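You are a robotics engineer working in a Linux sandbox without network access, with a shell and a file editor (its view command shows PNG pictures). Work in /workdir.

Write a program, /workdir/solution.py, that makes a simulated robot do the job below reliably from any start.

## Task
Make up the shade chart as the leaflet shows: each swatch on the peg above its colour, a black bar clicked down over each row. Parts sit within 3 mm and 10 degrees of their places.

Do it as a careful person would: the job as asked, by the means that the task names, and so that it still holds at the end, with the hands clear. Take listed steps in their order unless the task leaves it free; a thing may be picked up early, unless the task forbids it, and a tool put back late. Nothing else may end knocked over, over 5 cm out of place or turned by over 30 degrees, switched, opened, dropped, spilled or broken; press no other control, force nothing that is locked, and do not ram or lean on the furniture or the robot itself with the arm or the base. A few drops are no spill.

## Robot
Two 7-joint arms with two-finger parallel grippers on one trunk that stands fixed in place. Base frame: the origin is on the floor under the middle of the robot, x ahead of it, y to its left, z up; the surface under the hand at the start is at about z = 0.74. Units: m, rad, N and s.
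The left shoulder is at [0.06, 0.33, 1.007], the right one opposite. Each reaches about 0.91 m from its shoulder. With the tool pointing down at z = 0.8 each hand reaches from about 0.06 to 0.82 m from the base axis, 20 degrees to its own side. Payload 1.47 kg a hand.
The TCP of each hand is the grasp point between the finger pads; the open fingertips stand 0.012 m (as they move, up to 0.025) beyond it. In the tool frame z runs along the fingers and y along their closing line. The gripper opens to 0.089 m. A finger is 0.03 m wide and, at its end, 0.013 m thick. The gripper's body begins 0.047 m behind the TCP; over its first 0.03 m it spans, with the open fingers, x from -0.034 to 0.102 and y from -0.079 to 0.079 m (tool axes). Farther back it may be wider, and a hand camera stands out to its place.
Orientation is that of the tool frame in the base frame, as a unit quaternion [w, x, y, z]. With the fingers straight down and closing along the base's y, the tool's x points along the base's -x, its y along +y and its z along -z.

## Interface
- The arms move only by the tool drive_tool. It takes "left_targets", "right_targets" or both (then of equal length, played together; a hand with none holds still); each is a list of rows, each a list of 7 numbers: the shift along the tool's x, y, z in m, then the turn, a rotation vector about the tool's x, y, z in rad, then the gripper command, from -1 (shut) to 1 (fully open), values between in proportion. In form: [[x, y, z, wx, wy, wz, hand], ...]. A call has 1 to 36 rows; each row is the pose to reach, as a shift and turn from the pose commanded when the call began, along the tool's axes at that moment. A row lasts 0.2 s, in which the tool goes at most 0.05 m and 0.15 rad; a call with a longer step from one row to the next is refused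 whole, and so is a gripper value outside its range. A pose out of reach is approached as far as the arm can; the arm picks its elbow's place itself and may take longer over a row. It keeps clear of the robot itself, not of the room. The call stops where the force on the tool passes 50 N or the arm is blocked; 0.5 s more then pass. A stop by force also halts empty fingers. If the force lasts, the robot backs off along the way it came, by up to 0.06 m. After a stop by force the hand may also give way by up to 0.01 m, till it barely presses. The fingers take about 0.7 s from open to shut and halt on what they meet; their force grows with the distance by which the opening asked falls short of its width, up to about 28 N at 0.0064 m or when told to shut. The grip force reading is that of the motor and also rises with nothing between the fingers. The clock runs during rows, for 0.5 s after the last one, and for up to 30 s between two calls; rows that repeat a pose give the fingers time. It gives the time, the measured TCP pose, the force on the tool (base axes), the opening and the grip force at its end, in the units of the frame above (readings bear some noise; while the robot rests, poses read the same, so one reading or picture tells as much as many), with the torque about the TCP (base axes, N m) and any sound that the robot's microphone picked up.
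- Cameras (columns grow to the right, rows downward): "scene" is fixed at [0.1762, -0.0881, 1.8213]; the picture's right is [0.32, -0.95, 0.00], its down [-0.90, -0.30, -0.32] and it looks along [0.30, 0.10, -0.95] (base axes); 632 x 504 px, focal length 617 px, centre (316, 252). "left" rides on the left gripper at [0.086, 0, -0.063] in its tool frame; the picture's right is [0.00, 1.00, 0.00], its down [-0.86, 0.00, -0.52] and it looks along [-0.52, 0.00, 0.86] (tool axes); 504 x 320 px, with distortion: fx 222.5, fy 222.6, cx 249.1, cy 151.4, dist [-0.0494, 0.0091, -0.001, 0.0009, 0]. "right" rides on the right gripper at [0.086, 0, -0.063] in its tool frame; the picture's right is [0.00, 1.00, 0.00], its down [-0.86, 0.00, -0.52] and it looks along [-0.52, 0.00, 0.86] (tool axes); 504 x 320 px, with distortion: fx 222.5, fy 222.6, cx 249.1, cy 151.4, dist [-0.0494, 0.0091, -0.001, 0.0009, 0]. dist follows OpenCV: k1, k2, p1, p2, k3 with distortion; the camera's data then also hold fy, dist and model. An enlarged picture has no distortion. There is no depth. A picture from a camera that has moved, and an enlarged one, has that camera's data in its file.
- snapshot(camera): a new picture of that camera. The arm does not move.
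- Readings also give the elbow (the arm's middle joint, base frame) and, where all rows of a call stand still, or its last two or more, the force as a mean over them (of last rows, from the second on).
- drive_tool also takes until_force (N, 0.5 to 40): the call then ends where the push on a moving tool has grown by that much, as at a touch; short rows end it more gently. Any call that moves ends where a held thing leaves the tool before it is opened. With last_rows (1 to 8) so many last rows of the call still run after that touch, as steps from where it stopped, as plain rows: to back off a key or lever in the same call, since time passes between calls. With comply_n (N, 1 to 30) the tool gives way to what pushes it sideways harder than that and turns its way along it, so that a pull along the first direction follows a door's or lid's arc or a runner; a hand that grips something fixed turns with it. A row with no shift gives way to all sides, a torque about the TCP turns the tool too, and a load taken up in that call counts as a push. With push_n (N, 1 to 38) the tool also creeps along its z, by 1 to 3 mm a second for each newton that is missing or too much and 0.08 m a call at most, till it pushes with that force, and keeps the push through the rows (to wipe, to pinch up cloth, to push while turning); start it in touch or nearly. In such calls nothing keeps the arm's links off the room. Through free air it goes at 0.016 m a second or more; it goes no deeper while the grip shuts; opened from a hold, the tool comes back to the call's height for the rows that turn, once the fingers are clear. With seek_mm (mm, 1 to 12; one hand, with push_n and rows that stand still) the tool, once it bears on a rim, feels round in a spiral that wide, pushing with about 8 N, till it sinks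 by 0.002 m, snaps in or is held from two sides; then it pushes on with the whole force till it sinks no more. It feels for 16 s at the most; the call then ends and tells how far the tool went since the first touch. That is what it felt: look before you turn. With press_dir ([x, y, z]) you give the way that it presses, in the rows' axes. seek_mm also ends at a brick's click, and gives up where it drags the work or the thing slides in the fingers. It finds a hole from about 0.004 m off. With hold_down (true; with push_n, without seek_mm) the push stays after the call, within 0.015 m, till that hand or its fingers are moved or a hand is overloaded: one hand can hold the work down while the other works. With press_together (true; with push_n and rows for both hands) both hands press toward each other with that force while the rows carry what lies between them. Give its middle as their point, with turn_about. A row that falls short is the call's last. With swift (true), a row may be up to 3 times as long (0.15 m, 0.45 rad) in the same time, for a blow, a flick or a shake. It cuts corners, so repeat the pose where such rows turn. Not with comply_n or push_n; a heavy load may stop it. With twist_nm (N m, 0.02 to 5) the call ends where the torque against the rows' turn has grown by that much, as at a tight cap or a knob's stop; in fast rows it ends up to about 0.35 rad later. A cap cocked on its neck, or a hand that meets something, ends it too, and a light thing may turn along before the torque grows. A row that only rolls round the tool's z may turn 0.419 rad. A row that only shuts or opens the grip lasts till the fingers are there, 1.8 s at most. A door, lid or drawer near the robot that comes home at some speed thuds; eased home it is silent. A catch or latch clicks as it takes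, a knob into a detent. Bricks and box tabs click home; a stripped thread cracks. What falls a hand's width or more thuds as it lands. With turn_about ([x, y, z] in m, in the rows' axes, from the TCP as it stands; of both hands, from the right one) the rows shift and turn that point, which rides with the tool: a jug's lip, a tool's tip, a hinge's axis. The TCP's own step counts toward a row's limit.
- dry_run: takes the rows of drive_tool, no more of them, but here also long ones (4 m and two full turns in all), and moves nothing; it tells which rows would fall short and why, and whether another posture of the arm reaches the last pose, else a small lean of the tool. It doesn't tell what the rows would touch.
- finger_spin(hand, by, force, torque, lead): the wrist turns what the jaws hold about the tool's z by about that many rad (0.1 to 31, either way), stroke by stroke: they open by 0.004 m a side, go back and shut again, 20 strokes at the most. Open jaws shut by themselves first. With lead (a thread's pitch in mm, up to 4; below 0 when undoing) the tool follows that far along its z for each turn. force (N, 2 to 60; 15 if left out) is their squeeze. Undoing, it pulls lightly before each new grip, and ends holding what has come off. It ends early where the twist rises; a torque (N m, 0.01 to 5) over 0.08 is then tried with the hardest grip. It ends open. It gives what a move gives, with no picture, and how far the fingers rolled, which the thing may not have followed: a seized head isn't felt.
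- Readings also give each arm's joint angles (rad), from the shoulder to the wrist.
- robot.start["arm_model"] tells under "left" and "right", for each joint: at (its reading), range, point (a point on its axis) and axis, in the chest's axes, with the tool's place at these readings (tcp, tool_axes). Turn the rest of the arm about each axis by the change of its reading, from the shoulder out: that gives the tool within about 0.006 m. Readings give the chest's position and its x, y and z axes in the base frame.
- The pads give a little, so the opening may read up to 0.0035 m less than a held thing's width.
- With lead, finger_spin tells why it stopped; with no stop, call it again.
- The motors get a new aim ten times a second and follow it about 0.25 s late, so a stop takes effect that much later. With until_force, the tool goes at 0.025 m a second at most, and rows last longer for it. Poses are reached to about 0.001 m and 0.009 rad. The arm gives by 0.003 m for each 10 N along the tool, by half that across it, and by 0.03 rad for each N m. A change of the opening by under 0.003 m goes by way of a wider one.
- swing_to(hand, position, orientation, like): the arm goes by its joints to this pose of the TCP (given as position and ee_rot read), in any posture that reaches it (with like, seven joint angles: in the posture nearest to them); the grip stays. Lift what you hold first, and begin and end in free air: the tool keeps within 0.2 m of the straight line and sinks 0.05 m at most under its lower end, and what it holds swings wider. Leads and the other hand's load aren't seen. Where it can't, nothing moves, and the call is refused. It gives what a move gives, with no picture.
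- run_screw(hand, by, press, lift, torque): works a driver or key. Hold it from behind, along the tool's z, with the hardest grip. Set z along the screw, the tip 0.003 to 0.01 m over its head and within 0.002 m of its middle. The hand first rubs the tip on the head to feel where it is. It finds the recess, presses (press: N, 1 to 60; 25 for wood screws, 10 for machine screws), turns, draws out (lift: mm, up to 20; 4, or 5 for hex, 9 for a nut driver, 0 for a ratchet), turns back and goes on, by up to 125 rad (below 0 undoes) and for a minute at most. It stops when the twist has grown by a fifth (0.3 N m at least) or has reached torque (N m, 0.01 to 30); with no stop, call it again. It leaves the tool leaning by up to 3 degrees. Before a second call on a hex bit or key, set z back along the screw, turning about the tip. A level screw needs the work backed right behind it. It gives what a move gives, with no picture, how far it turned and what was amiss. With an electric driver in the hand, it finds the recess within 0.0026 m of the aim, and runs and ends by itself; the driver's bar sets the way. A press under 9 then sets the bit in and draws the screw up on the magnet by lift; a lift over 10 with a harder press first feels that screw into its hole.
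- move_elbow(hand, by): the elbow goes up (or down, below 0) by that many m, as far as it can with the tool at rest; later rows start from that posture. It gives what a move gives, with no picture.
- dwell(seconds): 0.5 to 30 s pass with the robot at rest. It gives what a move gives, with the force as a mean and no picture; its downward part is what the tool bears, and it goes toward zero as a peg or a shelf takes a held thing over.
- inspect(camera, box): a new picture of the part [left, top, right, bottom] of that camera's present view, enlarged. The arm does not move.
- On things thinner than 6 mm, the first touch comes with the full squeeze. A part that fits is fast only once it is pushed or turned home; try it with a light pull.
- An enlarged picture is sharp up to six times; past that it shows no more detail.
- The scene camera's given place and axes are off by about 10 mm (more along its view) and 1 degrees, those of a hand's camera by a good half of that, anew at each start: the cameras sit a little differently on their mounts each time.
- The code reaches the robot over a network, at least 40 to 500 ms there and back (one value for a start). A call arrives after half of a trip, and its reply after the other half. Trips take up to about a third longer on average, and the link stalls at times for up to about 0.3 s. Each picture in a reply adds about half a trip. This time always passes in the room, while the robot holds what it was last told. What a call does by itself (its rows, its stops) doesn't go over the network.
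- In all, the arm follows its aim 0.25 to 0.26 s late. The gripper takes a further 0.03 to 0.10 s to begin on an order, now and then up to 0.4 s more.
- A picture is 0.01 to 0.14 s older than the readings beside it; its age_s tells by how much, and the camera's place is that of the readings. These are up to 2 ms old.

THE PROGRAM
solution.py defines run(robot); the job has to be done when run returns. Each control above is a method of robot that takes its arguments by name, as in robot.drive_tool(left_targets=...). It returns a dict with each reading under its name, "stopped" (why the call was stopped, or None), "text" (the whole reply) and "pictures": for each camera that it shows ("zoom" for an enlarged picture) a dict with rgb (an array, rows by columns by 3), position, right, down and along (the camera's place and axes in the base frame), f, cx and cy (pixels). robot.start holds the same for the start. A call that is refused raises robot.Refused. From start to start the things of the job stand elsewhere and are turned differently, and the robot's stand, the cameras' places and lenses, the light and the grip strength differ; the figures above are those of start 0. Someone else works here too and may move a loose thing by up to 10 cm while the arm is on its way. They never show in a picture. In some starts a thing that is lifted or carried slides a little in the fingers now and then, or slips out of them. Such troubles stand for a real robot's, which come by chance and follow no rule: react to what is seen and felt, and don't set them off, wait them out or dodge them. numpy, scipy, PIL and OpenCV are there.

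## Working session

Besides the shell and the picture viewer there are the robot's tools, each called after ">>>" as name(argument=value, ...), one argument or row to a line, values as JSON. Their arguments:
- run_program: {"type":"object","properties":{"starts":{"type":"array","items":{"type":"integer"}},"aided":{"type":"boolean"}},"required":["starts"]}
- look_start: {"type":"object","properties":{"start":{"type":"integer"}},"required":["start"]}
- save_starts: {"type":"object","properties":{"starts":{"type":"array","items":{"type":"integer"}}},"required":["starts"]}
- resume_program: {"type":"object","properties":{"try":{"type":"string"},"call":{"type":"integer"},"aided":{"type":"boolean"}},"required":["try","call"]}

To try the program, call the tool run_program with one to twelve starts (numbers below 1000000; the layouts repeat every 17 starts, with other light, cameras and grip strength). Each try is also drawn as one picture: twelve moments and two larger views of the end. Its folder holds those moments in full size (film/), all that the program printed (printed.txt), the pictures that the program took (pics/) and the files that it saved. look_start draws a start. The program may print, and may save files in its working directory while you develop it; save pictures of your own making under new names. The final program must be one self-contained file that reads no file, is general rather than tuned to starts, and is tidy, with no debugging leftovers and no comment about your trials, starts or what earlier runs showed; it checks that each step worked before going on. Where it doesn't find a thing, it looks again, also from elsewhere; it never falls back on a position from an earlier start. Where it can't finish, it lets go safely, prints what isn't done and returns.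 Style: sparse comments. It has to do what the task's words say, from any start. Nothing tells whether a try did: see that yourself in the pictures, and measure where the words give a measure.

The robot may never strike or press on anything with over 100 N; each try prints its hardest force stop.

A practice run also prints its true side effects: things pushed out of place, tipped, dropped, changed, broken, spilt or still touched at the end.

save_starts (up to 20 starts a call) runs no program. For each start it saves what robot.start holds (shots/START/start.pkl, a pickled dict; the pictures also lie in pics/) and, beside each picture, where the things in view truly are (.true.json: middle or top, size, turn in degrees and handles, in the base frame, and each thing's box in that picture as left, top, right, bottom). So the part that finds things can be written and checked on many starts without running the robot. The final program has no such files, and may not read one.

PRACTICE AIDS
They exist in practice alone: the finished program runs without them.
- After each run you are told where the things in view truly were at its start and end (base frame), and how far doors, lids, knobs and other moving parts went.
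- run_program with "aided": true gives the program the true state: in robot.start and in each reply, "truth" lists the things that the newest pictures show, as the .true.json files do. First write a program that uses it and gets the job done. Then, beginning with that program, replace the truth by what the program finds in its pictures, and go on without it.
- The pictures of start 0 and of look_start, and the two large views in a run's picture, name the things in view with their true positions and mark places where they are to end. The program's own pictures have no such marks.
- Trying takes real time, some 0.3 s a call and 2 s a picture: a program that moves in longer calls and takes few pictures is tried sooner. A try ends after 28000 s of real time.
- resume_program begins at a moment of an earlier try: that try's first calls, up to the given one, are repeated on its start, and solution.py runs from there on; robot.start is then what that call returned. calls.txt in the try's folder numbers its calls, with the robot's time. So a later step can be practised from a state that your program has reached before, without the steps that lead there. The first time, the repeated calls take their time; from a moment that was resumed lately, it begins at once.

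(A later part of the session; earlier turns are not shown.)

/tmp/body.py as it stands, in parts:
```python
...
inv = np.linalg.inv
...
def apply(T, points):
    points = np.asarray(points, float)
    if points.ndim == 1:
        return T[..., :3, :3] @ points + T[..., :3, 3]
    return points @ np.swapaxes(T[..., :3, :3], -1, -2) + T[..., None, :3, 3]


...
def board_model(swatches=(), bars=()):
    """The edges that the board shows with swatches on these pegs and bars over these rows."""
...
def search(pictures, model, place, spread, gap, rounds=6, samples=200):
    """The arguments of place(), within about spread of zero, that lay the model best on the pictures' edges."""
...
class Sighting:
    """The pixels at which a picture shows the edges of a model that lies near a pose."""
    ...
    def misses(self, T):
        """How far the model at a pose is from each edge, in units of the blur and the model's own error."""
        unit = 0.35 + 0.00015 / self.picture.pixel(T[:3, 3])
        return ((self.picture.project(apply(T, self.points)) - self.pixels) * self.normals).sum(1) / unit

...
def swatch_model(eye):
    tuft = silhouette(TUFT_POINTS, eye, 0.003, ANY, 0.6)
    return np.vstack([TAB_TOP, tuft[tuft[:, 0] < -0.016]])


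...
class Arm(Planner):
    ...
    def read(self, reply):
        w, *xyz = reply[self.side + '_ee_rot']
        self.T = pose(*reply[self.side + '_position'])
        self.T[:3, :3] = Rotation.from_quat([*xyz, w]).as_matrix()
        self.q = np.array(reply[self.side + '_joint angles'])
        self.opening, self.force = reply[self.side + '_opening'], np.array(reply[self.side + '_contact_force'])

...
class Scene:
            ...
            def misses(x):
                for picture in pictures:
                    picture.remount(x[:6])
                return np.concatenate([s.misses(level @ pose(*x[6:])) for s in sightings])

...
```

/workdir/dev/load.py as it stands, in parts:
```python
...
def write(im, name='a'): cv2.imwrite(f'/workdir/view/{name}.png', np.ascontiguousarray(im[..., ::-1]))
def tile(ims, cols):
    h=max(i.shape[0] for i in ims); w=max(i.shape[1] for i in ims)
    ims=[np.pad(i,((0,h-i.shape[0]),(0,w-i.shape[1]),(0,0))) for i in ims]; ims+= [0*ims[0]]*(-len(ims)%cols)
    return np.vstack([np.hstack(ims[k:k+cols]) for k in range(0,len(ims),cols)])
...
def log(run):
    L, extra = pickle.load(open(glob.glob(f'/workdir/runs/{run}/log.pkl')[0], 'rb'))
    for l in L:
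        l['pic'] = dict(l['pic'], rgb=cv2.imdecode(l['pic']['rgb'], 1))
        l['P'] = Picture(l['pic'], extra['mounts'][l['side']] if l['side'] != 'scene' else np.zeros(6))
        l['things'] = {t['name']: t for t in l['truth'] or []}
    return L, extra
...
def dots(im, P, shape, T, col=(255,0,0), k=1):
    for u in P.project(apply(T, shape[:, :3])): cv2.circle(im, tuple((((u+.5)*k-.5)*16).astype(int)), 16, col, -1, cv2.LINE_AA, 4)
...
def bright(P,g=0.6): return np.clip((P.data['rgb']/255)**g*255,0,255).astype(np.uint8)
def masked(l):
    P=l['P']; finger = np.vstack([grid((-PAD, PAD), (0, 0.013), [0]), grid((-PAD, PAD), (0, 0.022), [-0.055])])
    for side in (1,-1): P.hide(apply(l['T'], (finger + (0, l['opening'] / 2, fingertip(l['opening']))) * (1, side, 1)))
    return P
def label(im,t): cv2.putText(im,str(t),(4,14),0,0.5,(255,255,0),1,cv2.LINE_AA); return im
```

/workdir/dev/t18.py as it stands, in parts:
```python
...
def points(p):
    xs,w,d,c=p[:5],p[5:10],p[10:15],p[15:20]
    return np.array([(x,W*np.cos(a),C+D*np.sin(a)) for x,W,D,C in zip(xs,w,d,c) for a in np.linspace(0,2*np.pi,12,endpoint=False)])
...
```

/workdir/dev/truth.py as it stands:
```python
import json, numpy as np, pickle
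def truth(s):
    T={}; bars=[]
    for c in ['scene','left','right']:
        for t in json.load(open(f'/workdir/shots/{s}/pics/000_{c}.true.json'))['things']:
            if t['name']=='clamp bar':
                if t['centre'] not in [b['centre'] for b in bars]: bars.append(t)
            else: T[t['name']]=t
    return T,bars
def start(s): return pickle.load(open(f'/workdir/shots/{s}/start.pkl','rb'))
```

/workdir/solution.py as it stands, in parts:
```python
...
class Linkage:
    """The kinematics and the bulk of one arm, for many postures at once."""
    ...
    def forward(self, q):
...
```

```bash
cd /workdir/dev && cat > t25.py <<'E'
exec(open('load.py').read())
ims=[]
for run,ks in (('012_start8',(29,73)),('012_start1',None)):
    L,e=log(run)
    fits=[f for f in e['fits'] if f['stack'][0]=='follow_board' and f['q']<0.62]
    if ks is None: ks=sorted({f['pics'][0] for f in fits})[:4]
    for k in ks:
        f=[f for f in e['fits'] if f['stack'][0]=='follow_board' and f['pics']==[k]][0]
        l=L[k]; P=masked(l)
        d=l['done']; model=board_model([i for i in range(12) if d[i]],[i for i in range(3) if d[12+i]])
        im=cv2.resize(P.data['rgb'],None,fx=1.5,fy=1.5,interpolation=cv2.INTER_CUBIC)
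        s=Sighting(P,model,f['T'],0.0006)
        dots(im,P,model(0),f['T'],(255,0,0),1.5)
        m=abs(s.misses(f['T']))<2
        dots(im,P,s.points[m],f['T'],(0,255,0),1.5)
        ims.append(label(im,f"{run} {k} q {f['q']:.2f}"))
write(tile(ims,2))
E
OPENBLAS_NUM_THREADS=1 python t25.py
```

```text
(no output)
```

View /workdir/view/a.png

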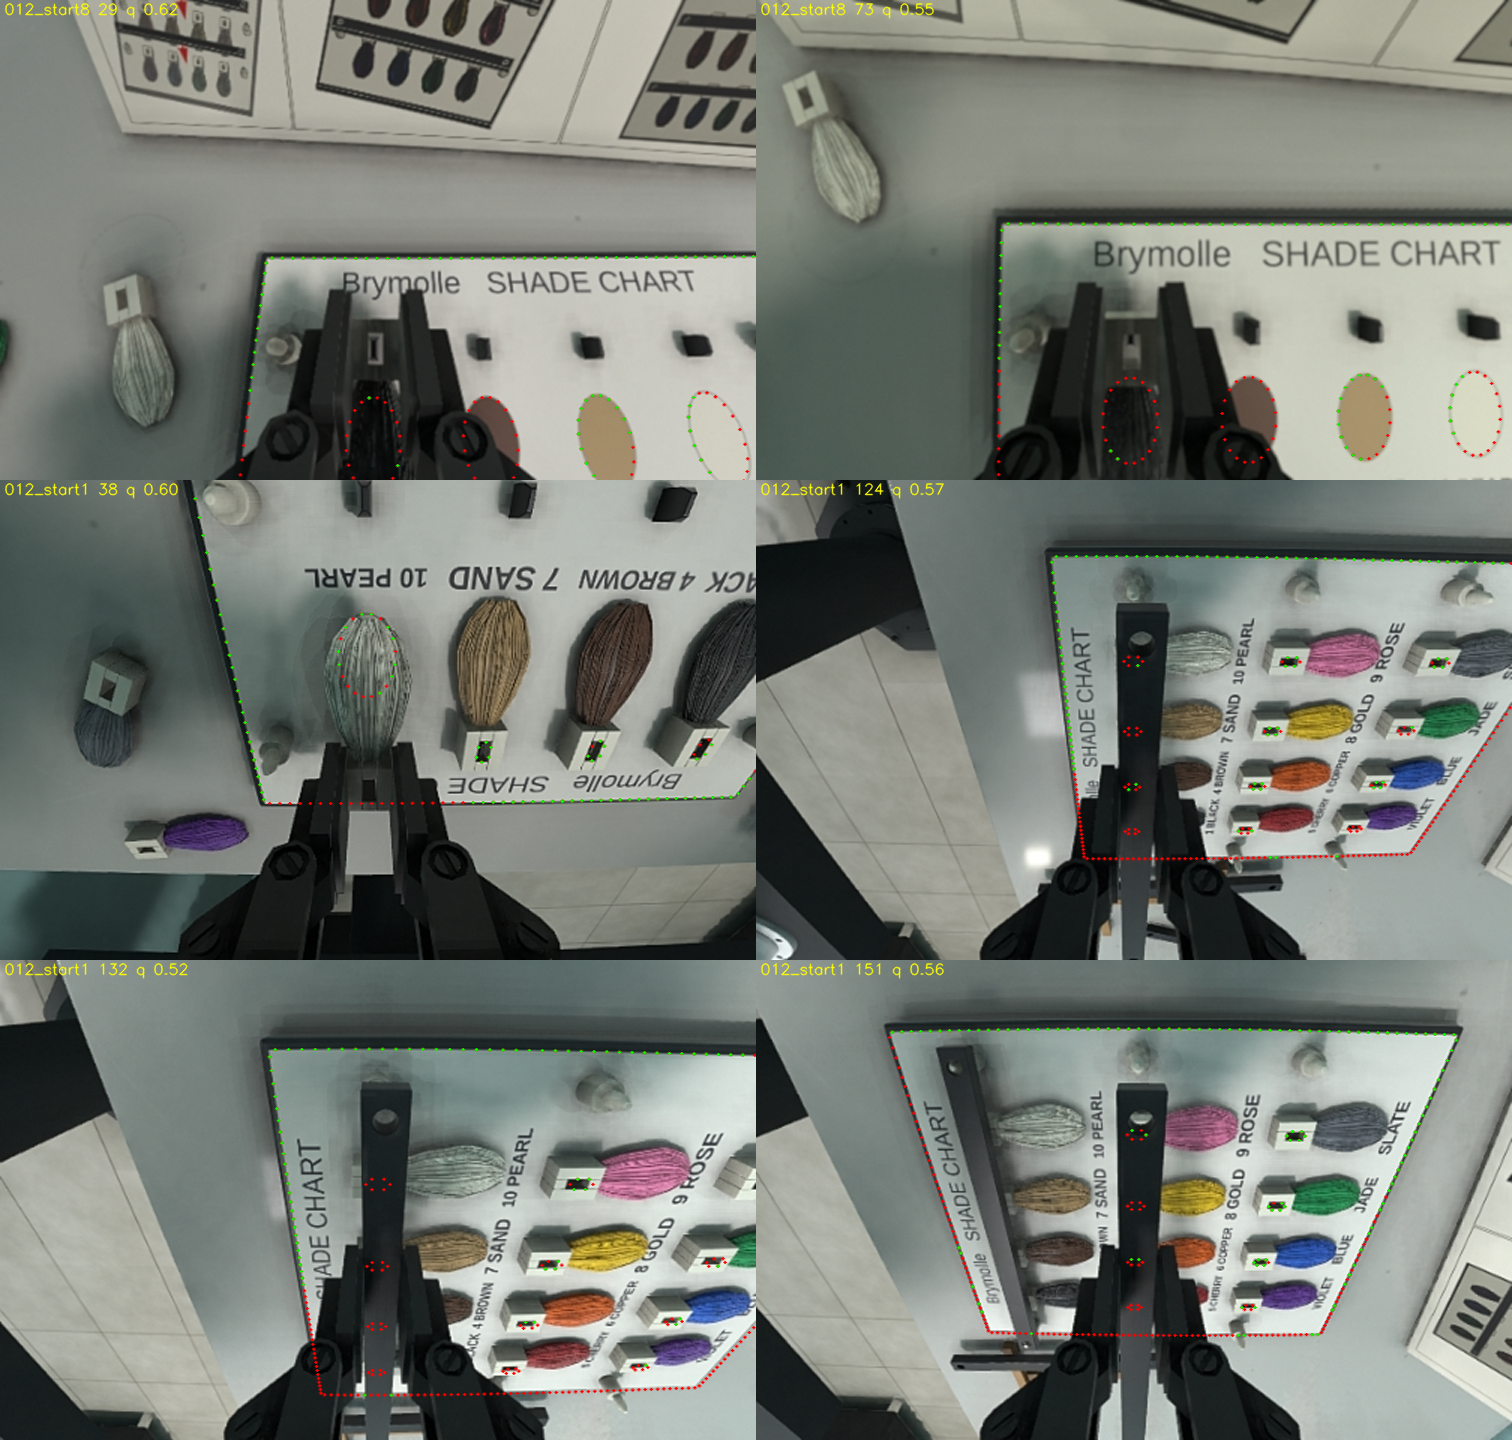

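```bash
cd /workdir && grep -B42 -A12 "TROUBLE in put_on" runs/012_start9/debug.txt | cut -c1-190; echo; echo ======; grep -B8 -A3 "cannot get there" runs/012_start10/debug.txt | cut -c1-250 | head -40
```

```text
[280 p62]   fit measure<put_on q 0.89 shift [ 0.2 -0.2  0.4] [ 0.  -0.4  0.7] true orange d [-0.2 -0.2 -0.1] yaw -0.9 tilt 0
[280 p62] --- done True
[280 p62] === swatch 7 attempt 1 t=466.0
[282 p63]   fit measure<pick_up q 0.95 shift [-0.8 -0.6 -0.1] [ 0.  -0.   0.5] true yellow d [0.6 1.5 0.1] yaw -1.3 tilt 0
[287 p63]   descend pick_up to 0.1 F [-0.5 -0.3  0.9] off [-0.  0.] 
[288 p63] picked left exact False opening 0.016 held [ 0.2  0.  26.1] lean 0 cam side -1.0
[288 p63] set_down
[296 p63]   descend set_down to -0.1 F [-0.4  0.9  0.3] off [-0.   0.4] 
[299 p63] --- done False
[299 p63] === swatch 7 attempt 2 t=497.0
[303 p64]   fit measure<pick_up q 0.94 shift [-0.7 -0.2 -0.2] [-0.1  0.1  0.4] true yellow d [1.1 0.  0.2] yaw -0.4 tilt 0
[308 p64]   descend pick_up to 0.6 F [-0.6 -0.3  0.1] off [ 0.3 -1. ] 
[309 p64] picked right exact True opening 0.0172 held [-0.8  0.  27.8] lean 0 cam side -1.0
[309 p64] put_on
[313 p65]   fit follow_board<hover_over_seat q 0.92 shift [-0.7 -1.4  0. ] [ 0.  0. -0.] true shade d [1.  0.8 0. ] yaw -0.2 tilt 0
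[314 p65]   descend hover_over_seat to 18.6 F [ 0.6 -0.2  0. ] off [-0.4 -1.2] 
[315 p66]   fit follow_board<hover_over_seat q 0.83 shift [ 1.  -0.1  0. ] [ 0.  0. -0.] true shade d [0.  0.9 0. ] yaw -0.1 tilt 0
[316 p67]   fit measure_hold<hover_over_seat q 0.84 shift [-1.4 -0.8  0. ] [-0.   0.   0.1] true yellow d [ 1.1  1.7 -0.5] yaw -0.2 tilt 2
[316 p67]   fit measure_hold<hover_over_seat q 0.86 shift [-0.6 -0.9 -0.4] [ 0.1 -1.8  0.3] true yellow d [0.5 1.8 0.6] yaw -0.4 tilt 2
[320 p67]   descend put_on to 11.0 F [ 0.3 -0.3 -0.1] off [ 0.6 -0.1] 
[324 p68]   fit follow_board<hover_over_seat q 0.93 shift [-0.8  0.1  0. ] [0. 0. 0.] true shade d [0.8 0.8 0. ] yaw -0.1 tilt 0
[325 p68]   descend hover_over_seat to 19.0 F [ 0.1 -0.4 -0.6] off [ 0.4 -1.7] 
[326 p69]   fit follow_board<hover_over_seat q 0.76 shift [1.1 0.  0. ] [ 0.  0. -0.] true shade d [-0.3  0.8  0. ] yaw -0.1 tilt 0
[326 p69]   fit follow_board<hover_over_seat q 0.76 shift [ 0.9 -0.1  0. ] [ 0.   0.  -0.1] true shade d [-0.2  0.8  0. ] yaw -0.1 tilt 0
[327 p70]   fit measure_hold<hover_over_seat q 0.83 shift [-0.7  0.2  0. ] [-0.   0.  -0.1] true yellow d [ 1.4  1.3 -1.8] yaw -0.0 tilt 2
[331 p70]   descend put_on to 11.1 F [ 0.5 -0.8  1.2] off [0.6 0.4] 
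[335 p71]   fit follow_board<hover_over_seat q 0.93 shift [-1.1 -0.1  0. ] [0. 0. 0.] true shade d [0.9 0.8 0. ] yaw -0.1 tilt 0
[336 p71]   descend hover_over_seat to 20.7 F [ 0.1 -0.6  0.2] off [-0.8  0.5] 
[337 p72]   fit follow_board<hover_over_seat q 0.81 shift [0.9 0.3 0. ] [0. 0. 0.] true shade d [-0.   0.6  0. ] yaw -0.1 tilt 0
[338 p73]   fit measure_hold<hover_over_seat q 0.81 shift [-0.5 -0.1  0. ] [0. 0. 0.] true yellow d [ 1.4  0.4 -1.5] yaw -0.2 tilt 2
[343 p73]   descend put_on to 8.3 F [-0.7  0.5  1. ] off [-0.5  0.5] 
[347 p74]   fit follow_board<hover_over_seat q 0.95 shift [-0.6 -0.2  0. ] [ 0.  0. -0.] true shade d [0.6 0.7 0. ] yaw -0.1 tilt 0
[348 p74]   descend hover_over_seat to 20.4 F [ 0.2  0.4 -0.1] off [-0.7 -0.1] 
[349 p75]   fit follow_board<hover_over_seat q 0.82 shift [0.2 0.  0. ] [ 0.  0. -0.] true shade d [0.4 0.7 0. ] yaw -0.1 tilt 0
[350 p76]   fit measure_hold<hover_over_seat q 0.84 shift [-0.2 -0.3  0. ] [-0. -0. -0.] true yellow d [ 1.8  1.  -1.3] yaw -0.1 tilt 2
[354 p76]   descend put_on to 11.0 F [-0.3  0.5  0. ] off [0.2 0.2] 
[358 p77]   fit follow_board<hover_over_seat q 0.93 shift [-0.8 -0.   0. ] [ 0.  0. -0.] true shade d [1.1 0.8 0. ] yaw -0.1 tilt 0
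[359 p77]   descend hover_over_seat to 18.5 F [ 0.2  0.4 -0.5] off [-1.5  1.7] 
[360 p78]   fit follow_board<hover_over_seat q 0.75 shift [1.3 0.  0. ] [ 0.  0. -0.] true shade d [-0.1  0.7  0. ] yaw -0.1 tilt 0
[360 p78]   fit follow_board<hover_over_seat q 0.75 shift [ 0.8 -0.1  0. ] [ 0.  0. -0.] true shade d [-0.1  0.7  0. ] yaw -0.1 tilt 0
[361 p79]   fit measure_hold<hover_over_seat q 0.76 shift [1.1 0.1 0. ] [0.  0.  0.2] true yellow d [ 0.9  1.  -1.4] yaw -0.3 tilt 2
[365 p79]   descend put_on to 9.4 F [-1.8 -0.1  0. ] off [-0.8  0.2] 
[365 p79] TROUBLE in put_on Trouble it does not go onto its seat
[365 p79] let_go
[365 p79] set_down
[373 p79]   descend set_down to 0.6 F [ 0.1 -0.1  1.5] off [-0.5  0. ] 
[376 p79] --- done False
[376 p79] === swatch 7 attempt 3 t=607.7
[376 p79] survey leads [array([0.5591, 0.0923])]
[381 p80]   fit follow_board<look_at_board q 1.00 shift [-0.1  1.5  0. ] [0. 0. 0.] true shade d [ 0.  -0.8  0. ] yaw -0.1 tilt 0
[383 p81]   fit find_swatches<survey_swatches q 0.91 shift [1.5 0.3 0. ] [ 0.   0.  -0.1] true yellow d [-0.6  0.1  0. ] yaw 0.1 tilt 0
[383 p81]   fit find_swatches<survey_swatches q 0.88 shift [1. 1. 0.] [0. 0. 3.] true green d [0.6 1.  0. ] yaw -1.0 tilt 0
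[383 p81]   fit find_swatches<survey_swatches q 0.89 shift [-0.  -0.8  0. ] [ 0.   0.  14.2] true pink d [0.5 1.9 0. ] yaw -2.2 tilt 0
[385 p82]   fit find_swatches<survey_swatches q 0.89 shift [ 1.2 -0.5  0. ] [ 0.   0.  -0.2] true yellow d [-0.4 -0.1  0. ] yaw 0.2 tilt 0
[385 p82]   fit find_swatches<survey_swatches q 0.89 shift [1.4 0.5 0. ] [0.  0.  2.9] true green d [0.5 1.2 0. ] yaw -0.9 tilt 0

======
[271 p72] surveyed swatch 4:[0.64  0.176 0.74 ] swatch 5:[0.826 0.421 0.74 ] swatch 6:[0.457 0.265 0.74 ] swatch 7:[0.532 0.362 0.74 ] swatch 8:[0.914 0.317 0.74 ] swatch 9:[0.544 0.306 0.74 ] swatch 10:[0.744 0.416 0.74 ] swatch 11:[0.807 0.204 0.74
[276 p73]   fit measure<pick_up q 0.94 shift [-0.6  1.6 -0.2] [ 0.2 -0.2  0.2] true white d [ 1.3 -0.5  0.3] yaw -1.0 tilt 0
[281 p73]   descend pick_up to -0.1 F [-0.7  0.3 -0.8] off [ 0.6 -0.8] 
[282 p73] picked right exact True opening 0.0161 held [ 7.1  0.  28.8] lean 17 cam side -1.0
[282 p73] put_on
[284 p73] REFUSED swing_to it found no way there; nothing moved {'hand': 'right', 'position': [0.7217165314411975, -0.10025033664487197, 0.8515177703523469], 'orientation': [0.14943820663009352, 0.00028283003353040407, 0.9887710253561282, -4.26912688
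[284 p73] REFUSED swing_to it found no way there; nothing moved {'hand': 'right', 'position': [0.6935501972927878, -0.027047829334367335, 0.8411910383716757], 'orientation': [0.06528919609113096, 0.5168816631193293, 0.8489032178406346, 0.089072969775
[284 p73] REFUSED swing_to it found no way there; nothing moved {'hand': 'right', 'position': [0.6934223473727009, -0.01635242456137115, 0.8455872330187312], 'orientation': [0.018735275529310473, 0.8908063225291317, 0.4409673949733312, 0.107985377544
[284 p73] TROUBLE in put_on NoWay the right arm cannot get there
[284 p73] let_go
[284 p73] set_down
[290 p73]   descend set_down to -0.1 F [-0.5 -0.4  1.4] off [-0.8 -0.4] 
--
[309 p80] surveyed swatch 4:[0.64  0.176 0.74 ] swatch 5:[0.826 0.421 0.74 ] swatch 6:[0.457 0.266 0.74 ] swatch 7:[0.533 0.362 0.74 ] swatch 8:[0.914 0.317 0.74 ] swatch 9:[0.544 0.306 0.74 ] swatch 10:[0.744 0.416 0.74 ] swatch 11:[0.807 0.204 0.74
[314 p81]   fit measure<pick_up q 0.95 shift [-0.6  1.5 -0.1] [ 0.1 -0.3 -0.1] true white d [ 1.2 -0.5  0.2] yaw -1.2 tilt 0
[319 p81]   descend pick_up to -0.0 F [0.4 0.3 0.8] off [-0.2 -0.4] 
[320 p81] picked right exact True opening 0.016 held [ 7.5  0.  29.9] lean 17 cam side -1.0
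[320 p81] put_on
[322 p81] REFUSED swing_to it found no way there; nothing moved {'hand': 'right', 'position': [0.7216054488523588, -0.10004151986747425, 0.852694724750436], 'orientation': [0.14943820886702677, 0.00015783840188134037, 0.9887710535058619, -2.380255966
[322 p81] REFUSED swing_to it found no way there; nothing moved {'hand': 'right', 'position': [0.7005305368372111, -0.03521114291289229, 0.8539787526612416], 'orientation': [0.06672498613964349, 0.41662311784135697, 0.9006227678351013, 0.104170936262
[322 p81] REFUSED swing_to it found no way there; nothing moved {'hand': 'right', 'position': [0.682576005482769, -0.00962655791136241, 0.8417419293002175], 'orientation': [0.09919886671428854, 0.7665113393043732, 0.6260220231167203, 0.10351994075184
[322 p81] TROUBLE in put_on NoWay the right arm cannot get there
[322 p81] let_go
[322 p81] set_down
[328 p81]   descend set_down to 0.0 F [ 0.2 -0.1  0.1] off [ 0.7 -0.4] 
--
[393 p102] surveyed swatch 4:[0.641 0.175 0.74 ] swatch 5:[0.826 0.421 0.74 ] swatch 6:[0.457 0.266 0.74 ] swatch 7:[0.532 0.362 0.74 ] swatch 8:[0.914 0.316 0.74 ] swatch 9:[0.544 0.306 0.74 ] swatch 10:[0.743 0.416 0.74 ] swatch 11:[0.807 0.204 0.7
[398 p103]   fit measure<pick_up q 0.93 shift [-0.9  1.5 -0.1] [ 0.1 -0.2  0.2] true white d [ 1.3 -0.8  0.1] yaw -1.0 tilt 0
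[403 p103]   descend pick_up to 1.1 F [ 0.   0.8 -0.9] off [-0.5  0.2] 
[404 p103] picked right exact True opening 0.016 held [ 8.   0.  30.5] lean 17 cam side -1.0
[404 p103] put_on
[406 p103] REFUSED swing_to it found no way there; nothing moved {'hand': 'right', 'position': [0.7219406958870838, -0.09992537602652841, 0.8533950095746505], 'orientation': [0.14943820611898942, 0.0002217244925238439, 0.9887710413794787, -3.34593670
[406 p103] REFUSED swing_to it found no way there; nothing moved {'hand': 'right', 'position': [0.6787146160532431, 0.04684674380680609, 0.850185934997548], 'orientation': [0.06275593932708373, 0.5762906491773403, 0.8035654530704457, 0.13503089417471
[406 p103] REFUSED swing_to it found no way there; nothing moved {'hand': 'right', 'position': [0.7091856129076307, -0.042210715886581485, 0.8481041311106969], 'orientation': [0.019018462879007603, 0.9157093492146126, 0.3796237372326113, 0.1303859806
[406 p103] TROUBLE in put_on NoWay the right arm cannot get there
[406 p103] let_go
[406 p103] set_down
[412 p103]   descend set_down to -0.2 F [ 0.  -0.6  0.2] off [0.7 0.7] 
--
[441 p115] surveyed swatch 4:[0.641 0.177 0.74 ] swatch 5:[0.826 0.421 0.74 ] swatch 6:[0.456 0.265 0.74 ] swatch 7:[0.532 0.362 0.74 ] swatch 8:[0.914 0.317 0.74 ] swatch 9:[0.543 0.306 0.74 ] swatch 10:[0.744 0.416 0.74 ] swatch 11:[0.807 0.204 0.7
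```

```bash
cd /workdir && grep "REFUSED" runs/012_start*/debug.txt | python -c "
import sys,re,numpy as np
np.set_printoptions(precision=2,suppress=True,linewidth=200)
for l in sys.stdin:
    d=eval(l[l.index('{'):]); print(l[5:l.index('REF')], d['hand'], np.array(d['position']), np.array(d['like']))
"; sed -n 280,290p runs/012_start10/calls.txt | cut -c1-300; cd dev; cat > t26.py <<'E'
exec(open('load.py').read())
L,e=log('012_start9'); ims=[]
for k in (64,67,70,73):
    l=L[k]; P=l['P']; f=[f for f in e['fits'] if f['pics']==[k]][0]
    im=cv2.resize(bright(P),None,fx=1.4,fy=1.4,interpolation=cv2.INTER_CUBIC)
    dots(im,P,swatch_model(apply(inv(f['T']),P.origin)),f['T'],(255,0,0),1.4)
    ims.append(label(im,k))
write(tile(ims,2))
E
OPENBLAS_NUM_THREADS=1 python t26.py
```

```text
012_start1/debug.txt:[934 p190]  right [ 0.73 -0.07  0.86] [ 0.15  1.01  0.36  0.88 -0.12  1.22  1.95]
012_start10/debug.txt:[284 p73]  right [ 0.72 -0.1   0.85] [ 0.03  0.77  0.45  1.42 -0.58  0.78 -2.45]
012_start10/debug.txt:[284 p73]  right [ 0.69 -0.03  0.84] [ 0.16  0.82  0.42  1.34 -0.42  0.84 -1.38]
012_start10/debug.txt:[284 p73]  right [ 0.69 -0.02  0.85] [ 0.22  0.82  0.37  1.3  -0.4   0.87 -0.24]
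012_start10/debug.txt:[322 p81]  right [ 0.72 -0.1   0.85] [ 0.03  0.77  0.45  1.42 -0.58  0.79 -2.45]
012_start10/debug.txt:[322 p81]  right [ 0.7  -0.04  0.85] [ 0.09  0.81  0.47  1.35 -0.41  0.82 -1.64]
012_start10/debug.txt:[322 p81]  right [ 0.68 -0.01  0.84] [ 0.28  0.78  0.32  1.38 -0.53  0.83 -0.55]
012_start10/debug.txt:[406 p103]  right [ 0.72 -0.1   0.85] [ 0.03  0.77  0.45  1.42 -0.58  0.79 -2.45]
012_start10/debug.txt:[406 p103]  right [0.68 0.05 0.85] [ 0.23  0.85  0.47  1.3  -0.49  0.79 -1.09]
012_start10/debug.txt:[406 p103]  right [ 0.71 -0.04  0.85] [ 0.13  0.82  0.43  1.34 -0.48  0.82 -0.1 ]
012_start10/debug.txt:[454 p116]  right [ 0.72 -0.1   0.85] [ 0.03  0.77  0.45  1.42 -0.58  0.79 -2.45]
012_start10/debug.txt:[454 p116]  right [0.67 0.06 0.85] [ 0.24  0.86  0.49  1.26 -0.43  0.85  0.09]
012_start10/debug.txt:[454 p116]  right [0.67 0.02 0.84] [ 0.26  0.86  0.39  1.24 -0.33  0.93 -0.38]
012_start10/debug.txt:[531 p138]  right [ 0.72 -0.1   0.85] [ 0.03  0.77  0.45  1.42 -0.58  0.79 -2.45]
012_start10/debug.txt:[531 p138]  right [0.68 0.02 0.84] [ 0.25  0.83  0.37  1.3  -0.29  0.82 -0.57]
012_start10/debug.txt:[531 p138]  right [0.68 0.02 0.84] [ 0.28  0.82  0.4   1.35 -0.63  0.8   0.77]
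012_start5/debug.txt:[356 p76]  left [ 0.63 -0.09  0.85] [ 0.89  0.92 -0.39  1.09  0.23  1.07 -2.48]
012_start9/debug.txt:[262 p58]  left [ 0.67 -0.07  0.85] [ 0.76  1.05 -0.35  0.84  0.24  1.16 -2.64]
280 494.0 s drive_tool
281 494.9 s drive_tool
282 496.0 s drive_tool
283 497.1 s drive_tool
284 498.4 s drive_tool
285 502.3 s swing_to
286 505.2 s drive_tool
287 506.4 s drive_tool
288 507.4 s drive_tool
289 508.3 s drive_tool
290 509.6 s drive_tool
```

View /workdir/view/a.png

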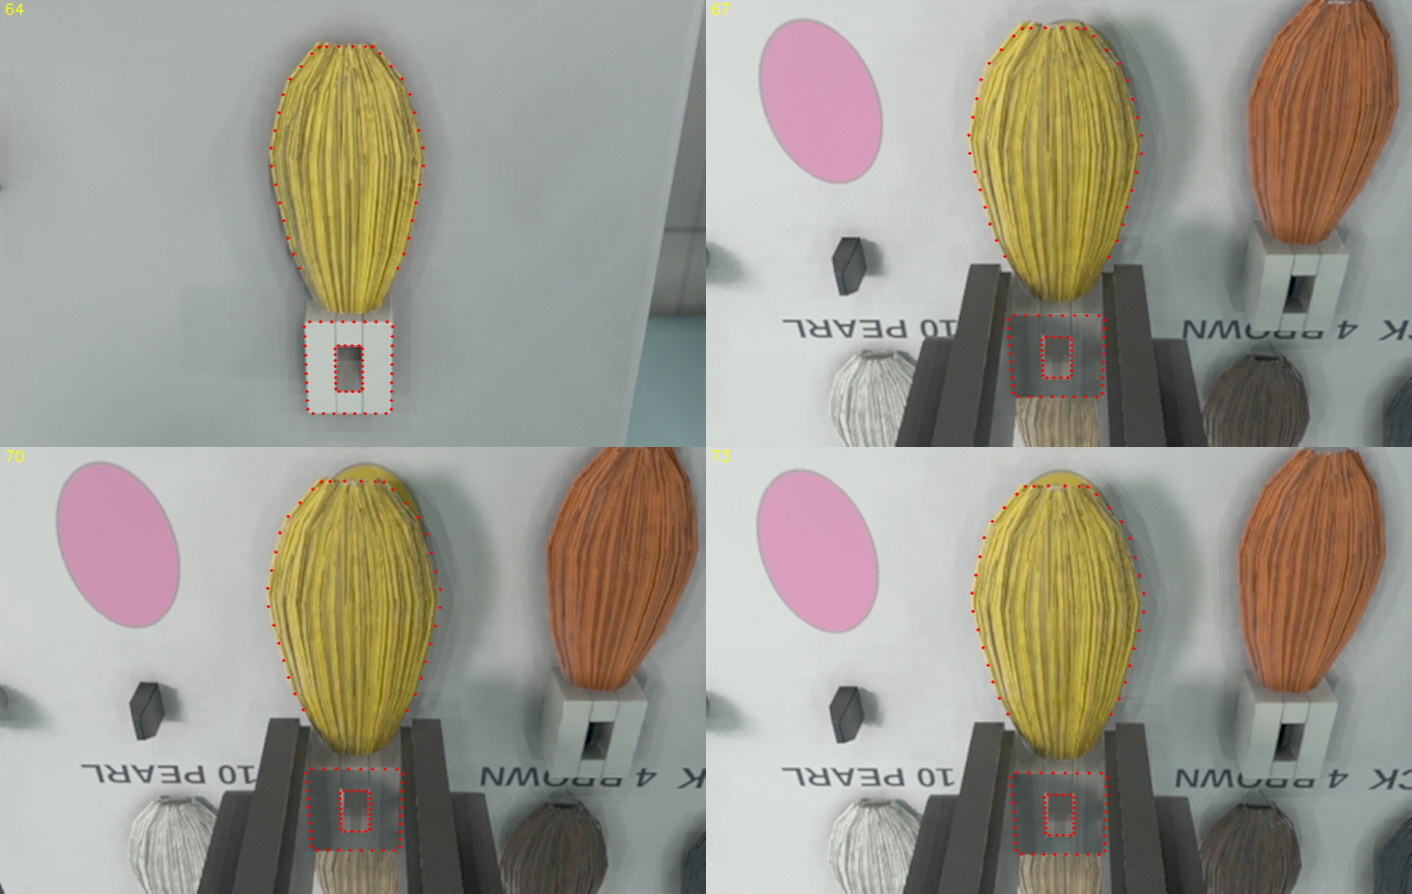

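```bash
cd /workdir && cat runs/01[012]_start*/debug.txt | grep "picked.*exact True" | sed 's/\[/ /g; s/\]/ /g' | awk '$10>-35 && $10<35 {print $16, $14, $10, $12, $8*1000}' | sort -k1,1g -k2,2g -k3,3g | awk '{printf "side %s lean %s x %s z %s open %s\n",$1,$2,$3,$4,$5}' | column -c 200
```

```text
bash: column: command not found
```

```bash
cd /workdir && cat > dev/t27.py <<'E'
import glob,re,collections,sys
D=collections.defaultdict(list)
for f in glob.glob('/workdir/runs/%s_start*/debug.txt'%sys.argv[1]):
    kind=None
    for l in open(f):
        if '=== ' in l: kind=l.split()[3]
        m=re.search(r'picked (\w+) exact True opening (\S+) held \[(.*)\] lean (\S+) cam side (\S+)',l)
        if m and kind=='swatch':
            x,_,z=map(float,m[3].split()); D[(float(m[5])>0,int(m[4]))].append((x,z,round(float(m[2])*1000,1)))
for k in sorted(D): print(k,' '.join(f'{x}/{z}:{o}' for x,z,o in sorted(D[k])))
E
python dev/t27.py '01[012]'
```

```text
Traceback (most recent call last):
  File "/workdir/dev/t27.py", line 9, in <module>
    x,_,z=map(float,m[3].split()); D[(float(m[5])>0,int(m[4]))].append((x,z,round(float(m[2])*1000,1)))
                                                    ~~~^^^^^^
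ValueError: invalid literal for int() with base 10: 'nan'
```

```bash
cd /workdir && sed -i 's/int(m\[4\])/int(m[4].replace("nan","0"))/' dev/t27.py && python dev/t27.py '01[012]'
```

```text
(False, 0) -1.1/28.0:16.5 -0.8/27.8:17.2 -0.6/27.1:17.0 -0.6/27.9:16.8 -0.5/27.2:15.9 -0.4/27.0:16.9 -0.3/26.5:16.4 -0.3/26.6:16.1 -0.3/27.4:15.9 -0.3/27.5:16.3 -0.3/27.6:16.0 -0.3/27.7:16.0 -0.3/27.8:16.0 -0.2/27.7:16.0 -0.1/27.6:15.7 0.0/26.0:16.1 -0.0/26.7:16.0 -0.0/27.8:16.0 0.1/26.8:16.2 0.1/27.1:16.3 0.2/27.3:16.2 0.3/27.6:16.1 0.5/27.0:15.9 0.5/27.2:16.1 0.6/26.4:16.5 0.6/27.4:16.4 0.9/25.8:16.3
(False, 1) -0.5/27.6:16.3 -0.2/27.3:16.1 0.0/27.7:15.7 0.3/27.6:15.9 0.5/27.0:16.1 0.6/26.3:15.6 0.6/26.6:16.1 0.7/26.9:16.0
(False, 8) 3.0/28.5:16.4 3.7/28.5:16.3 4.0/28.6:16.0
(False, 9) 3.2/29.3:16.3 3.6/28.4:16.0 3.6/29.1:16.3 3.6/29.8:15.9 3.7/28.1:16.1 3.7/28.1:16.1 3.7/28.7:16.2 4.2/28.6:16.2 4.6/29.1:15.9
(False, 12) -4.7/29.4:15.9 -4.4/28.9:16.0
(False, 17) 7.1/28.8:16.1 7.2/29.7:15.8 7.4/29.3:16.0 7.5/28.1:16.1 7.5/29.9:16.0 7.6/29.1:15.9 7.7/30.2:16.3 8.0/30.5:16.0 8.2/29.2:16.1
(False, 18) 7.3/29.3:16.0
(False, 23) -10.7/29.1:16.0 -10.1/29.0:15.9 -10.1/29.8:16.1 -10.0/29.7:15.9
(True, 0) 0.2/26.7:15.8 0.3/27.3:16.1 0.8/28.0:16.0
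(True, 1) -0.8/26.3:16.0 -0.7/27.2:15.9 -0.6/26.7:16.1 -0.5/27.1:15.6 -0.2/26.8:15.9 -0.1/27.1:16.0 -0.1/27.3:16.2 -0.1/27.5:16.0 0.1/27.5:16.1 0.2/26.5:16.0 0.3/26.8:15.8 0.5/27.3:16.0
(True, 8) 2.9/28.3:16.3 3.3/29.8:16.2 3.9/28.4:15.8
(True, 12) -5.1/28.7:15.8 -5.0/28.8:16.1 -4.8/29.5:16.0
(True, 23) -10.4/28.8:16.1
(True, 24) -11.0/29.9:15.9 -10.7/28.9:16.0
(True, 35) -15.6/28.0:16.1 -14.8/27.0:15.9 -14.8/27.0:15.9 -14.7/27.9:15.7 -14.5/27.0:16.1 -14.2/27.5:16.2
(True, 46) -17.0/25.6:16.3 -17.0/25.8:16.1 -16.2/25.6:16.1 -15.6/26.0:15.8 -15.6/26.4:15.7 -15.3/26.7:15.9
(True, 54) -16.4/25.6:16.1
(True, 55) -16.5/26.6:16.2 -16.4/26.3:16.2
```

```bash
cd /workdir && cat > dev/e7.py <<'E'
def experiment(robot):
    print(robot.start['right_joint angles'], robot.start['right_position'], robot.start['right_elbow'], robot.start['left_joint angles'], robot.start['left_position'])
    print([np.round(r,2).tolist() for r in robot.start['arm_model']['right']['range']] if 'arm_model' in robot.start else robot.start.keys())
    import pickle
    pickle.dump({k:v for k,v in robot.start.items() if k!='pictures'}, open('st.pkl','wb'))
    raise SystemExit
E
cat > /tmp/x.py <<'E'
import numpy as np, pickle
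def run(robot):
    print(robot.start['right_joint angles'], robot.start['right_position'], robot.start['right_ee_rot'], robot.start['right_elbow'], robot.start['left_joint angles'], robot.start['left_position'])
    print(list(robot.start.keys()))
E
cp /tmp/x.py solution.py; grep REFUSED runs/012_start10/debug.txt | head -3
```

```text
[284 p73] REFUSED swing_to it found no way there; nothing moved {'hand': 'right', 'position': [0.7217165314411975, -0.10025033664487197, 0.8515177703523469], 'orientation': [0.14943820663009352, 0.00028283003353040407, 0.9887710253561282, -4.269126884106811e-05], 'like': [0.03280970719927945, 0.7695614468305618, 0.4458814466787637, 1.4233950066766319, -0.5798420569259077, 0.7844669981995596, -2.4489058640822003]}
[284 p73] REFUSED swing_to it found no way there; nothing moved {'hand': 'right', 'position': [0.6935501972927878, -0.027047829334367335, 0.8411910383716757], 'orientation': [0.06528919609113096, 0.5168816631193293, 0.8489032178406346, 0.08907296977526968], 'like': [0.1596415761303667, 0.8194827780676901, 0.4173715259703936, 1.339829129796209, -0.41762971226981005, 0.840053256887713, -1.37592576443415]}
[284 p73] REFUSED swing_to it found no way there; nothing moved {'hand': 'right', 'position': [0.6934223473727009, -0.01635242456137115, 0.8455872330187312], 'orientation': [0.018735275529310473, 0.8908063225291317, 0.4409673949733312, 0.10798537754436636], 'like': [0.2203098042817841, 0.824955525024061, 0.3691579978687861, 1.2986109538909243, -0.4015195499872154, 0.867863989831755, -0.23832369833042552]}
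```

>>> resume_program(
  try="012_start10",
  call=284,
)

```text
start 10: the program ran to its end; ended at 488 s after 0 calls; force stops 0; side effects: shade white is still touched; picture: runs/013_start10/film.png
truly, at the start (base frame, m): shade board middle [0.63, -0.03, 0.759], turned -90.0 degrees; black swatch middle [0.48, 0.406, 0.746], turned -1.0 degrees; brown swatch middle [0.724, 0.146, 0.746], turned -113.0 degrees; beige swatch middle [0.62, 0.184, 0.746], turned -5.0 degrees; white swatch middle [0.637, 0.287, 0.746], turned -90.0 degrees; red swatch middle [0.818, 0.401, 0.746], turned -20.0 degrees; orange swatch middle [0.451, 0.289, 0.746], turned -166.0 degrees; yellow swatch middle [0.554, 0.371, 0.746], turned 111.0 degrees; pink swatch middle [0.916, 0.295, 0.746], turned 4.0 degrees; purple swatch middle [0.521, 0.307, 0.746], turned -88.0 degrees; blue swatch middle [0.734, 0.438, 0.746], turned -154.0 degrees; green swatch middle [0.811, 0.182, 0.746], turned 8.0 degrees; grey swatch middle [0.539, 0.178, 0.746], turned -89.0 degrees; clamp bar middle [0.718, -0.176, 0.744], turned 0.0 degrees; clamp bar middle [0.669, -0.271, 0.754], turned 0.0 degrees; clamp bar middle [0.665, -0.346, 0.744], turned -179.0 degrees
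truly, at the end (base frame, m): shade board middle [0.63, -0.03, 0.759], turned -90.0 degrees; black swatch middle [0.711, 0.039, 0.76], turned -90.0 degrees; brown swatch middle [0.711, -0.007, 0.76], turned -91.0 degrees; beige swatch middle [0.711, -0.053, 0.76], turned -90.0 degrees; white swatch middle [0.623, 0.147, 0.812], turned -28.0 degrees; red swatch middle [0.818, 0.401, 0.746], turned -20.0 degrees; orange swatch middle [0.451, 0.289, 0.746], turned -166.0 degrees; yellow swatch middle [0.554, 0.371, 0.746], turned 111.0 degrees; pink swatch middle [0.916, 0.295, 0.746], turned 4.0 degrees; purple swatch middle [0.521, 0.307, 0.746], turned -88.0 degrees; blue swatch middle [0.734, 0.438, 0.746], turned -154.0 degrees; green swatch middle [0.811, 0.182, 0.746], turned 8.0 degrees; grey swatch middle [0.539, 0.178, 0.746], turned -89.0 degrees; clamp bar middle [0.718, -0.176, 0.744], turned 0.0 degrees; clamp bar middle [0.669, -0.271, 0.754], turned 0.0 degrees; clamp bar middle [0.665, -0.346, 0.744], turned -179.0 degrees
[0.515, 1.005, 0.314, 1.026, -0.185, 0.862, 2.82] [0.6323, 0.1649, 0.8352] [0.128, -0.505, 0.85, 0.077] [0.2914, -0.1803, 1.1239] [-0.445, -0.799, 0.44, 2.599, 0.323, 1.309, 2.923] [0.3306, 0.2999, 0.98]
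['stopped', 'text', 'time', 'left_position', 'left_ee_rot', 'left_contact_force', 'left_wrist_torque', 'left_opening', 'left_gripper_force', 'left_joint angles', 'left_elbow', 'right_position', 'right_ee_rot', 'right_contact_force', 'right_wrist_torque', 'right_opening', 'right_gripper_force', 'right_joint angles', 'right_elbow', "right joints allow a turn about the tool's z of", 'chest position', 'chest axes', 'pictures', 'arm_model']
```

```bash
cd /workdir && cat src/p*.py > solution.py && cat >> solution.py <<'E'
def run(robot):
    np.set_printoptions(precision=2, suppress=True)
    lk = Linkage(robot.start, 'right'); q0 = np.array(robot.start['right_joint angles'])
    print([np.round(r,2).tolist() for r in robot.start['arm_model']['right']['range']])
    def sw(q):
        T = lk.forward(q[None])[0][0]; *xyz, w = Rotation.from_matrix(T[:3, :3]).as_quat().tolist()
        try:
            r = robot.swing_to(hand='right', position=T[:3, 3].tolist(), orientation=[w, *xyz], like=q.tolist())
            print('ok', q, np.array(r['right_joint angles']), r['time']); return True
        except robot.Refused as e:
            print('no', q, e); return False
    for a in (-2.45, -1.5, -0.5, 0.3, 0.8, 1.3, 1.8, 2.3):
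        q = q0.copy(); q[6] = a
        if sw(q): sw(q0)
    g = np.array([0.0328, 0.7696, 0.4459, 1.4234, -0.5798, 0.7845, -2.4489])
    for a in (-2.45, -1.5, -0.5, 0.3, 0.8, 1.3, 1.8, 2.3, 2.8):
        q = g.copy(); q[6] = a
        if sw(q): sw(q0)
E
```

```text
(no output)
```

>>> resume_program(
  try="012_start10",
  call=284,
)

```text
start 10: the program ran to its end; ended at 528 s after 25 calls; force stops 0; side effects: shade white is still touched; picture: runs/014_start10/film.png
truly, at the start (base frame, m): shade board middle [0.63, -0.03, 0.759], turned -90.0 degrees; black swatch middle [0.48, 0.406, 0.746], turned -1.0 degrees; brown swatch middle [0.724, 0.146, 0.746], turned -113.0 degrees; beige swatch middle [0.62, 0.184, 0.746], turned -5.0 degrees; white swatch middle [0.637, 0.287, 0.746], turned -90.0 degrees; red swatch middle [0.818, 0.401, 0.746], turned -20.0 degrees; orange swatch middle [0.451, 0.289, 0.746], turned -166.0 degrees; yellow swatch middle [0.554, 0.371, 0.746], turned 111.0 degrees; pink swatch middle [0.916, 0.295, 0.746], turned 4.0 degrees; purple swatch middle [0.521, 0.307, 0.746], turned -88.0 degrees; blue swatch middle [0.734, 0.438, 0.746], turned -154.0 degrees; green swatch middle [0.811, 0.182, 0.746], turned 8.0 degrees; grey swatch middle [0.539, 0.178, 0.746], turned -89.0 degrees; clamp bar middle [0.718, -0.176, 0.744], turned 0.0 degrees; clamp bar middle [0.669, -0.271, 0.754], turned 0.0 degrees; clamp bar middle [0.665, -0.346, 0.744], turned -179.0 degrees
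truly, at the end (base frame, m): shade board middle [0.63, -0.03, 0.759], turned -90.0 degrees; black swatch middle [0.711, 0.039, 0.76], turned -90.0 degrees; brown swatch middle [0.711, -0.007, 0.76], turned -91.0 degrees; beige swatch middle [0.711, -0.053, 0.76], turned -90.0 degrees; white swatch middle [0.622, 0.15, 0.811], turned -28.0 degrees; red swatch middle [0.818, 0.401, 0.746], turned -20.0 degrees; orange swatch middle [0.451, 0.289, 0.746], turned -166.0 degrees; yellow swatch middle [0.554, 0.371, 0.746], turned 111.0 degrees; pink swatch middle [0.916, 0.295, 0.746], turned 4.0 degrees; purple swatch middle [0.521, 0.307, 0.746], turned -88.0 degrees; blue swatch middle [0.734, 0.438, 0.746], turned -154.0 degrees; green swatch middle [0.811, 0.182, 0.746], turned 8.0 degrees; grey swatch middle [0.539, 0.178, 0.746], turned -89.0 degrees; clamp bar middle [0.718, -0.176, 0.744], turned 0.0 degrees; clamp bar middle [0.669, -0.271, 0.754], turned 0.0 degrees; clamp bar middle [0.665, -0.346, 0.744], turned -179.0 degrees
[[-3.05, 3.05], [-2.02, 2.06], [-3.05, 3.05], [-0.05, 3.16], [-3.05, 3.05], [-1.66, 3.11], [-3.05, 3.05]]
no [ 0.52  1.    0.31  1.03 -0.18  0.86 -2.45] it found no way there; nothing moved
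no [ 0.52  1.    0.31  1.03 -0.18  0.86 -1.5 ] it found no way there; nothing moved
no [ 0.52  1.    0.31  1.03 -0.18  0.86 -0.5 ] it found no way there; nothing moved
no [ 0.52  1.    0.31  1.03 -0.18  0.86  0.3 ] it found no way there; nothing moved
ok [ 0.52  1.    0.31  1.03 -0.18  0.86  0.8 ] [ 0.51  1.01  0.33  1.01 -0.2   0.87  0.81] 492.5
ok [ 0.52  1.    0.31  1.03 -0.18  0.86  2.82] [ 0.53  1.    0.28  1.02 -0.16  0.86  2.81] 495.7
ok [ 0.52  1.    0.31  1.03 -0.18  0.86  1.3 ] [ 0.51  1.01  0.33  1.02 -0.2   0.87  1.31] 498.5
ok [ 0.52  1.    0.31  1.03 -0.18  0.86  2.82] [ 0.53  1.    0.28  1.03 -0.14  0.86  2.8 ] 501.1
ok [ 0.52  1.    0.31  1.03 -0.18  0.86  1.8 ] [ 0.51  1.01  0.33  1.03 -0.2   0.86  1.81] 503.1
ok [ 0.52  1.    0.31  1.03 -0.18  0.86  2.82] [ 0.54  1.    0.27  1.03 -0.13  0.86  2.8 ] 505.2
ok [ 0.52  1.    0.31  1.03 -0.18  0.86  2.3 ] [ 0.52  1.    0.3   1.03 -0.17  0.85  2.3 ] 506.9
ok [ 0.52  1.    0.31  1.03 -0.18  0.86  2.82] [ 0.52  1.    0.3   1.03 -0.17  0.85  2.81] 508.4
no [ 0.03  0.77  0.45  1.42 -0.58  0.78 -2.45] it found no way there; nothing moved
no [ 0.03  0.77  0.45  1.42 -0.58  0.78 -1.5 ] it found no way there; nothing moved
no [ 0.03  0.77  0.45  1.42 -0.58  0.78 -0.5 ] it found no way there; nothing moved
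no [ 0.03  0.77  0.45  1.42 -0.58  0.78  0.3 ] it found no way there; nothing moved
no [ 0.03  0.77  0.45  1.42 -0.58  0.78  0.8 ] it found no way there; nothing moved
ok [ 0.03  0.77  0.45  1.42 -0.58  0.78  1.3 ] [ 0.06  0.76  0.41  1.43 -0.54  0.78  1.28] 512.4
ok [ 0.52  1.    0.31  1.03 -0.18  0.86  2.82] [ 0.52  1.    0.3   1.03 -0.18  0.86  2.82] 515.2
ok [ 0.03  0.77  0.45  1.42 -0.58  0.78  1.8 ] [ 0.04  0.77  0.43  1.42 -0.56  0.78  1.79] 517.2
ok [ 0.52  1.    0.31  1.03 -0.18  0.86  2.82] [ 0.5   1.01  0.34  1.03 -0.22  0.86  2.83] 519.3
ok [ 0.03  0.77  0.45  1.42 -0.58  0.78  2.3 ] [ 0.09  0.76  0.37  1.42 -0.52  0.77  2.27] 521.7
ok [ 0.52  1.    0.31  1.03 -0.18  0.86  2.82] [ 0.51  1.01  0.32  1.02 -0.2   0.87  2.83] 524.0
ok [ 0.03  0.77  0.45  1.42 -0.58  0.78  2.8 ] [ 0.08  0.76  0.37  1.43 -0.51  0.76  2.77] 526.3
ok [ 0.52  1.    0.31  1.03 -0.18  0.86  2.82] [ 0.52  1.02  0.33  1.01 -0.2   0.87  2.83] 527.7
```

```bash
cd /workdir && cat src/p*.py > solution.py && cat >> solution.py <<'E'
def run(robot):
    np.set_printoptions(precision=2, suppress=True)
    lk = Linkage(robot.start, 'right'); q0 = np.array(robot.start['right_joint angles'])
    def sw(q):
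        T = lk.forward(q[None])[0][0]; *xyz, w = Rotation.from_matrix(T[:3, :3]).as_quat().tolist()
        try:
            r = robot.swing_to(hand='right', position=T[:3, 3].tolist(), orientation=[w, *xyz], like=q.tolist())
            print('ok', q[6], end='; '); return True
        except robot.Refused as e:
            print('no', q[6], end='; '); return False
    for a in (0.8, 0.5, 0.2, -0.1, -0.5, -1.0, -1.5, -2.0, -2.5, 2.82, 2.0, 1.0, 0.5, 0, -0.5):
        q = q0.copy(); q[6] = a
        sw(q)
E
```

```text
(no output)
```

>>> resume_program(
  try="012_start10",
  call=284,
)

```text
start 10: the program ran to its end; ended at 507 s after 15 calls; force stops 0; side effects: shade white is still touched; picture: runs/015_start10/film.png
truly, at the start (base frame, m): shade board middle [0.63, -0.03, 0.759], turned -90.0 degrees; black swatch middle [0.48, 0.406, 0.746], turned -1.0 degrees; brown swatch middle [0.724, 0.146, 0.746], turned -113.0 degrees; beige swatch middle [0.62, 0.184, 0.746], turned -5.0 degrees; white swatch middle [0.637, 0.287, 0.746], turned -90.0 degrees; red swatch middle [0.818, 0.401, 0.746], turned -20.0 degrees; orange swatch middle [0.451, 0.289, 0.746], turned -166.0 degrees; yellow swatch middle [0.554, 0.371, 0.746], turned 111.0 degrees; pink swatch middle [0.916, 0.295, 0.746], turned 4.0 degrees; purple swatch middle [0.521, 0.307, 0.746], turned -88.0 degrees; blue swatch middle [0.734, 0.438, 0.746], turned -154.0 degrees; green swatch middle [0.811, 0.182, 0.746], turned 8.0 degrees; grey swatch middle [0.539, 0.178, 0.746], turned -89.0 degrees; clamp bar middle [0.718, -0.176, 0.744], turned 0.0 degrees; clamp bar middle [0.669, -0.271, 0.754], turned 0.0 degrees; clamp bar middle [0.665, -0.346, 0.744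], turned -179.0 degrees
truly, at the end (base frame, m): shade board middle [0.63, -0.03, 0.759], turned -90.0 degrees; black swatch middle [0.711, 0.039, 0.76], turned -90.0 degrees; brown swatch middle [0.711, -0.007, 0.76], turned -91.0 degrees; beige swatch middle [0.711, -0.053, 0.76], turned -90.0 degrees; white swatch middle [0.642, 0.194, 0.826], turned 161.0 degrees; red swatch middle [0.818, 0.401, 0.746], turned -20.0 degrees; orange swatch middle [0.451, 0.289, 0.746], turned -166.0 degrees; yellow swatch middle [0.554, 0.371, 0.746], turned 111.0 degrees; pink swatch middle [0.916, 0.295, 0.746], turned 4.0 degrees; purple swatch middle [0.521, 0.307, 0.746], turned -88.0 degrees; blue swatch middle [0.734, 0.438, 0.746], turned -154.0 degrees; green swatch middle [0.811, 0.182, 0.746], turned 8.0 degrees; grey swatch middle [0.539, 0.178, 0.746], turned -89.0 degrees; clamp bar middle [0.718, -0.176, 0.744], turned 0.0 degrees; clamp bar middle [0.669, -0.271, 0.754], turned 0.0 degrees; clamp bar middle [0.665, -0.346, 0.744], turned -179.0 degrees
ok 0.8; ok 0.5; ok 0.2; ok -0.1; ok -0.5; ok -1.0; ok -1.5; ok -2.0; ok -2.5; no 2.82; no 2.0; no 1.0; no 0.5; no 0.0; ok -0.5;
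```

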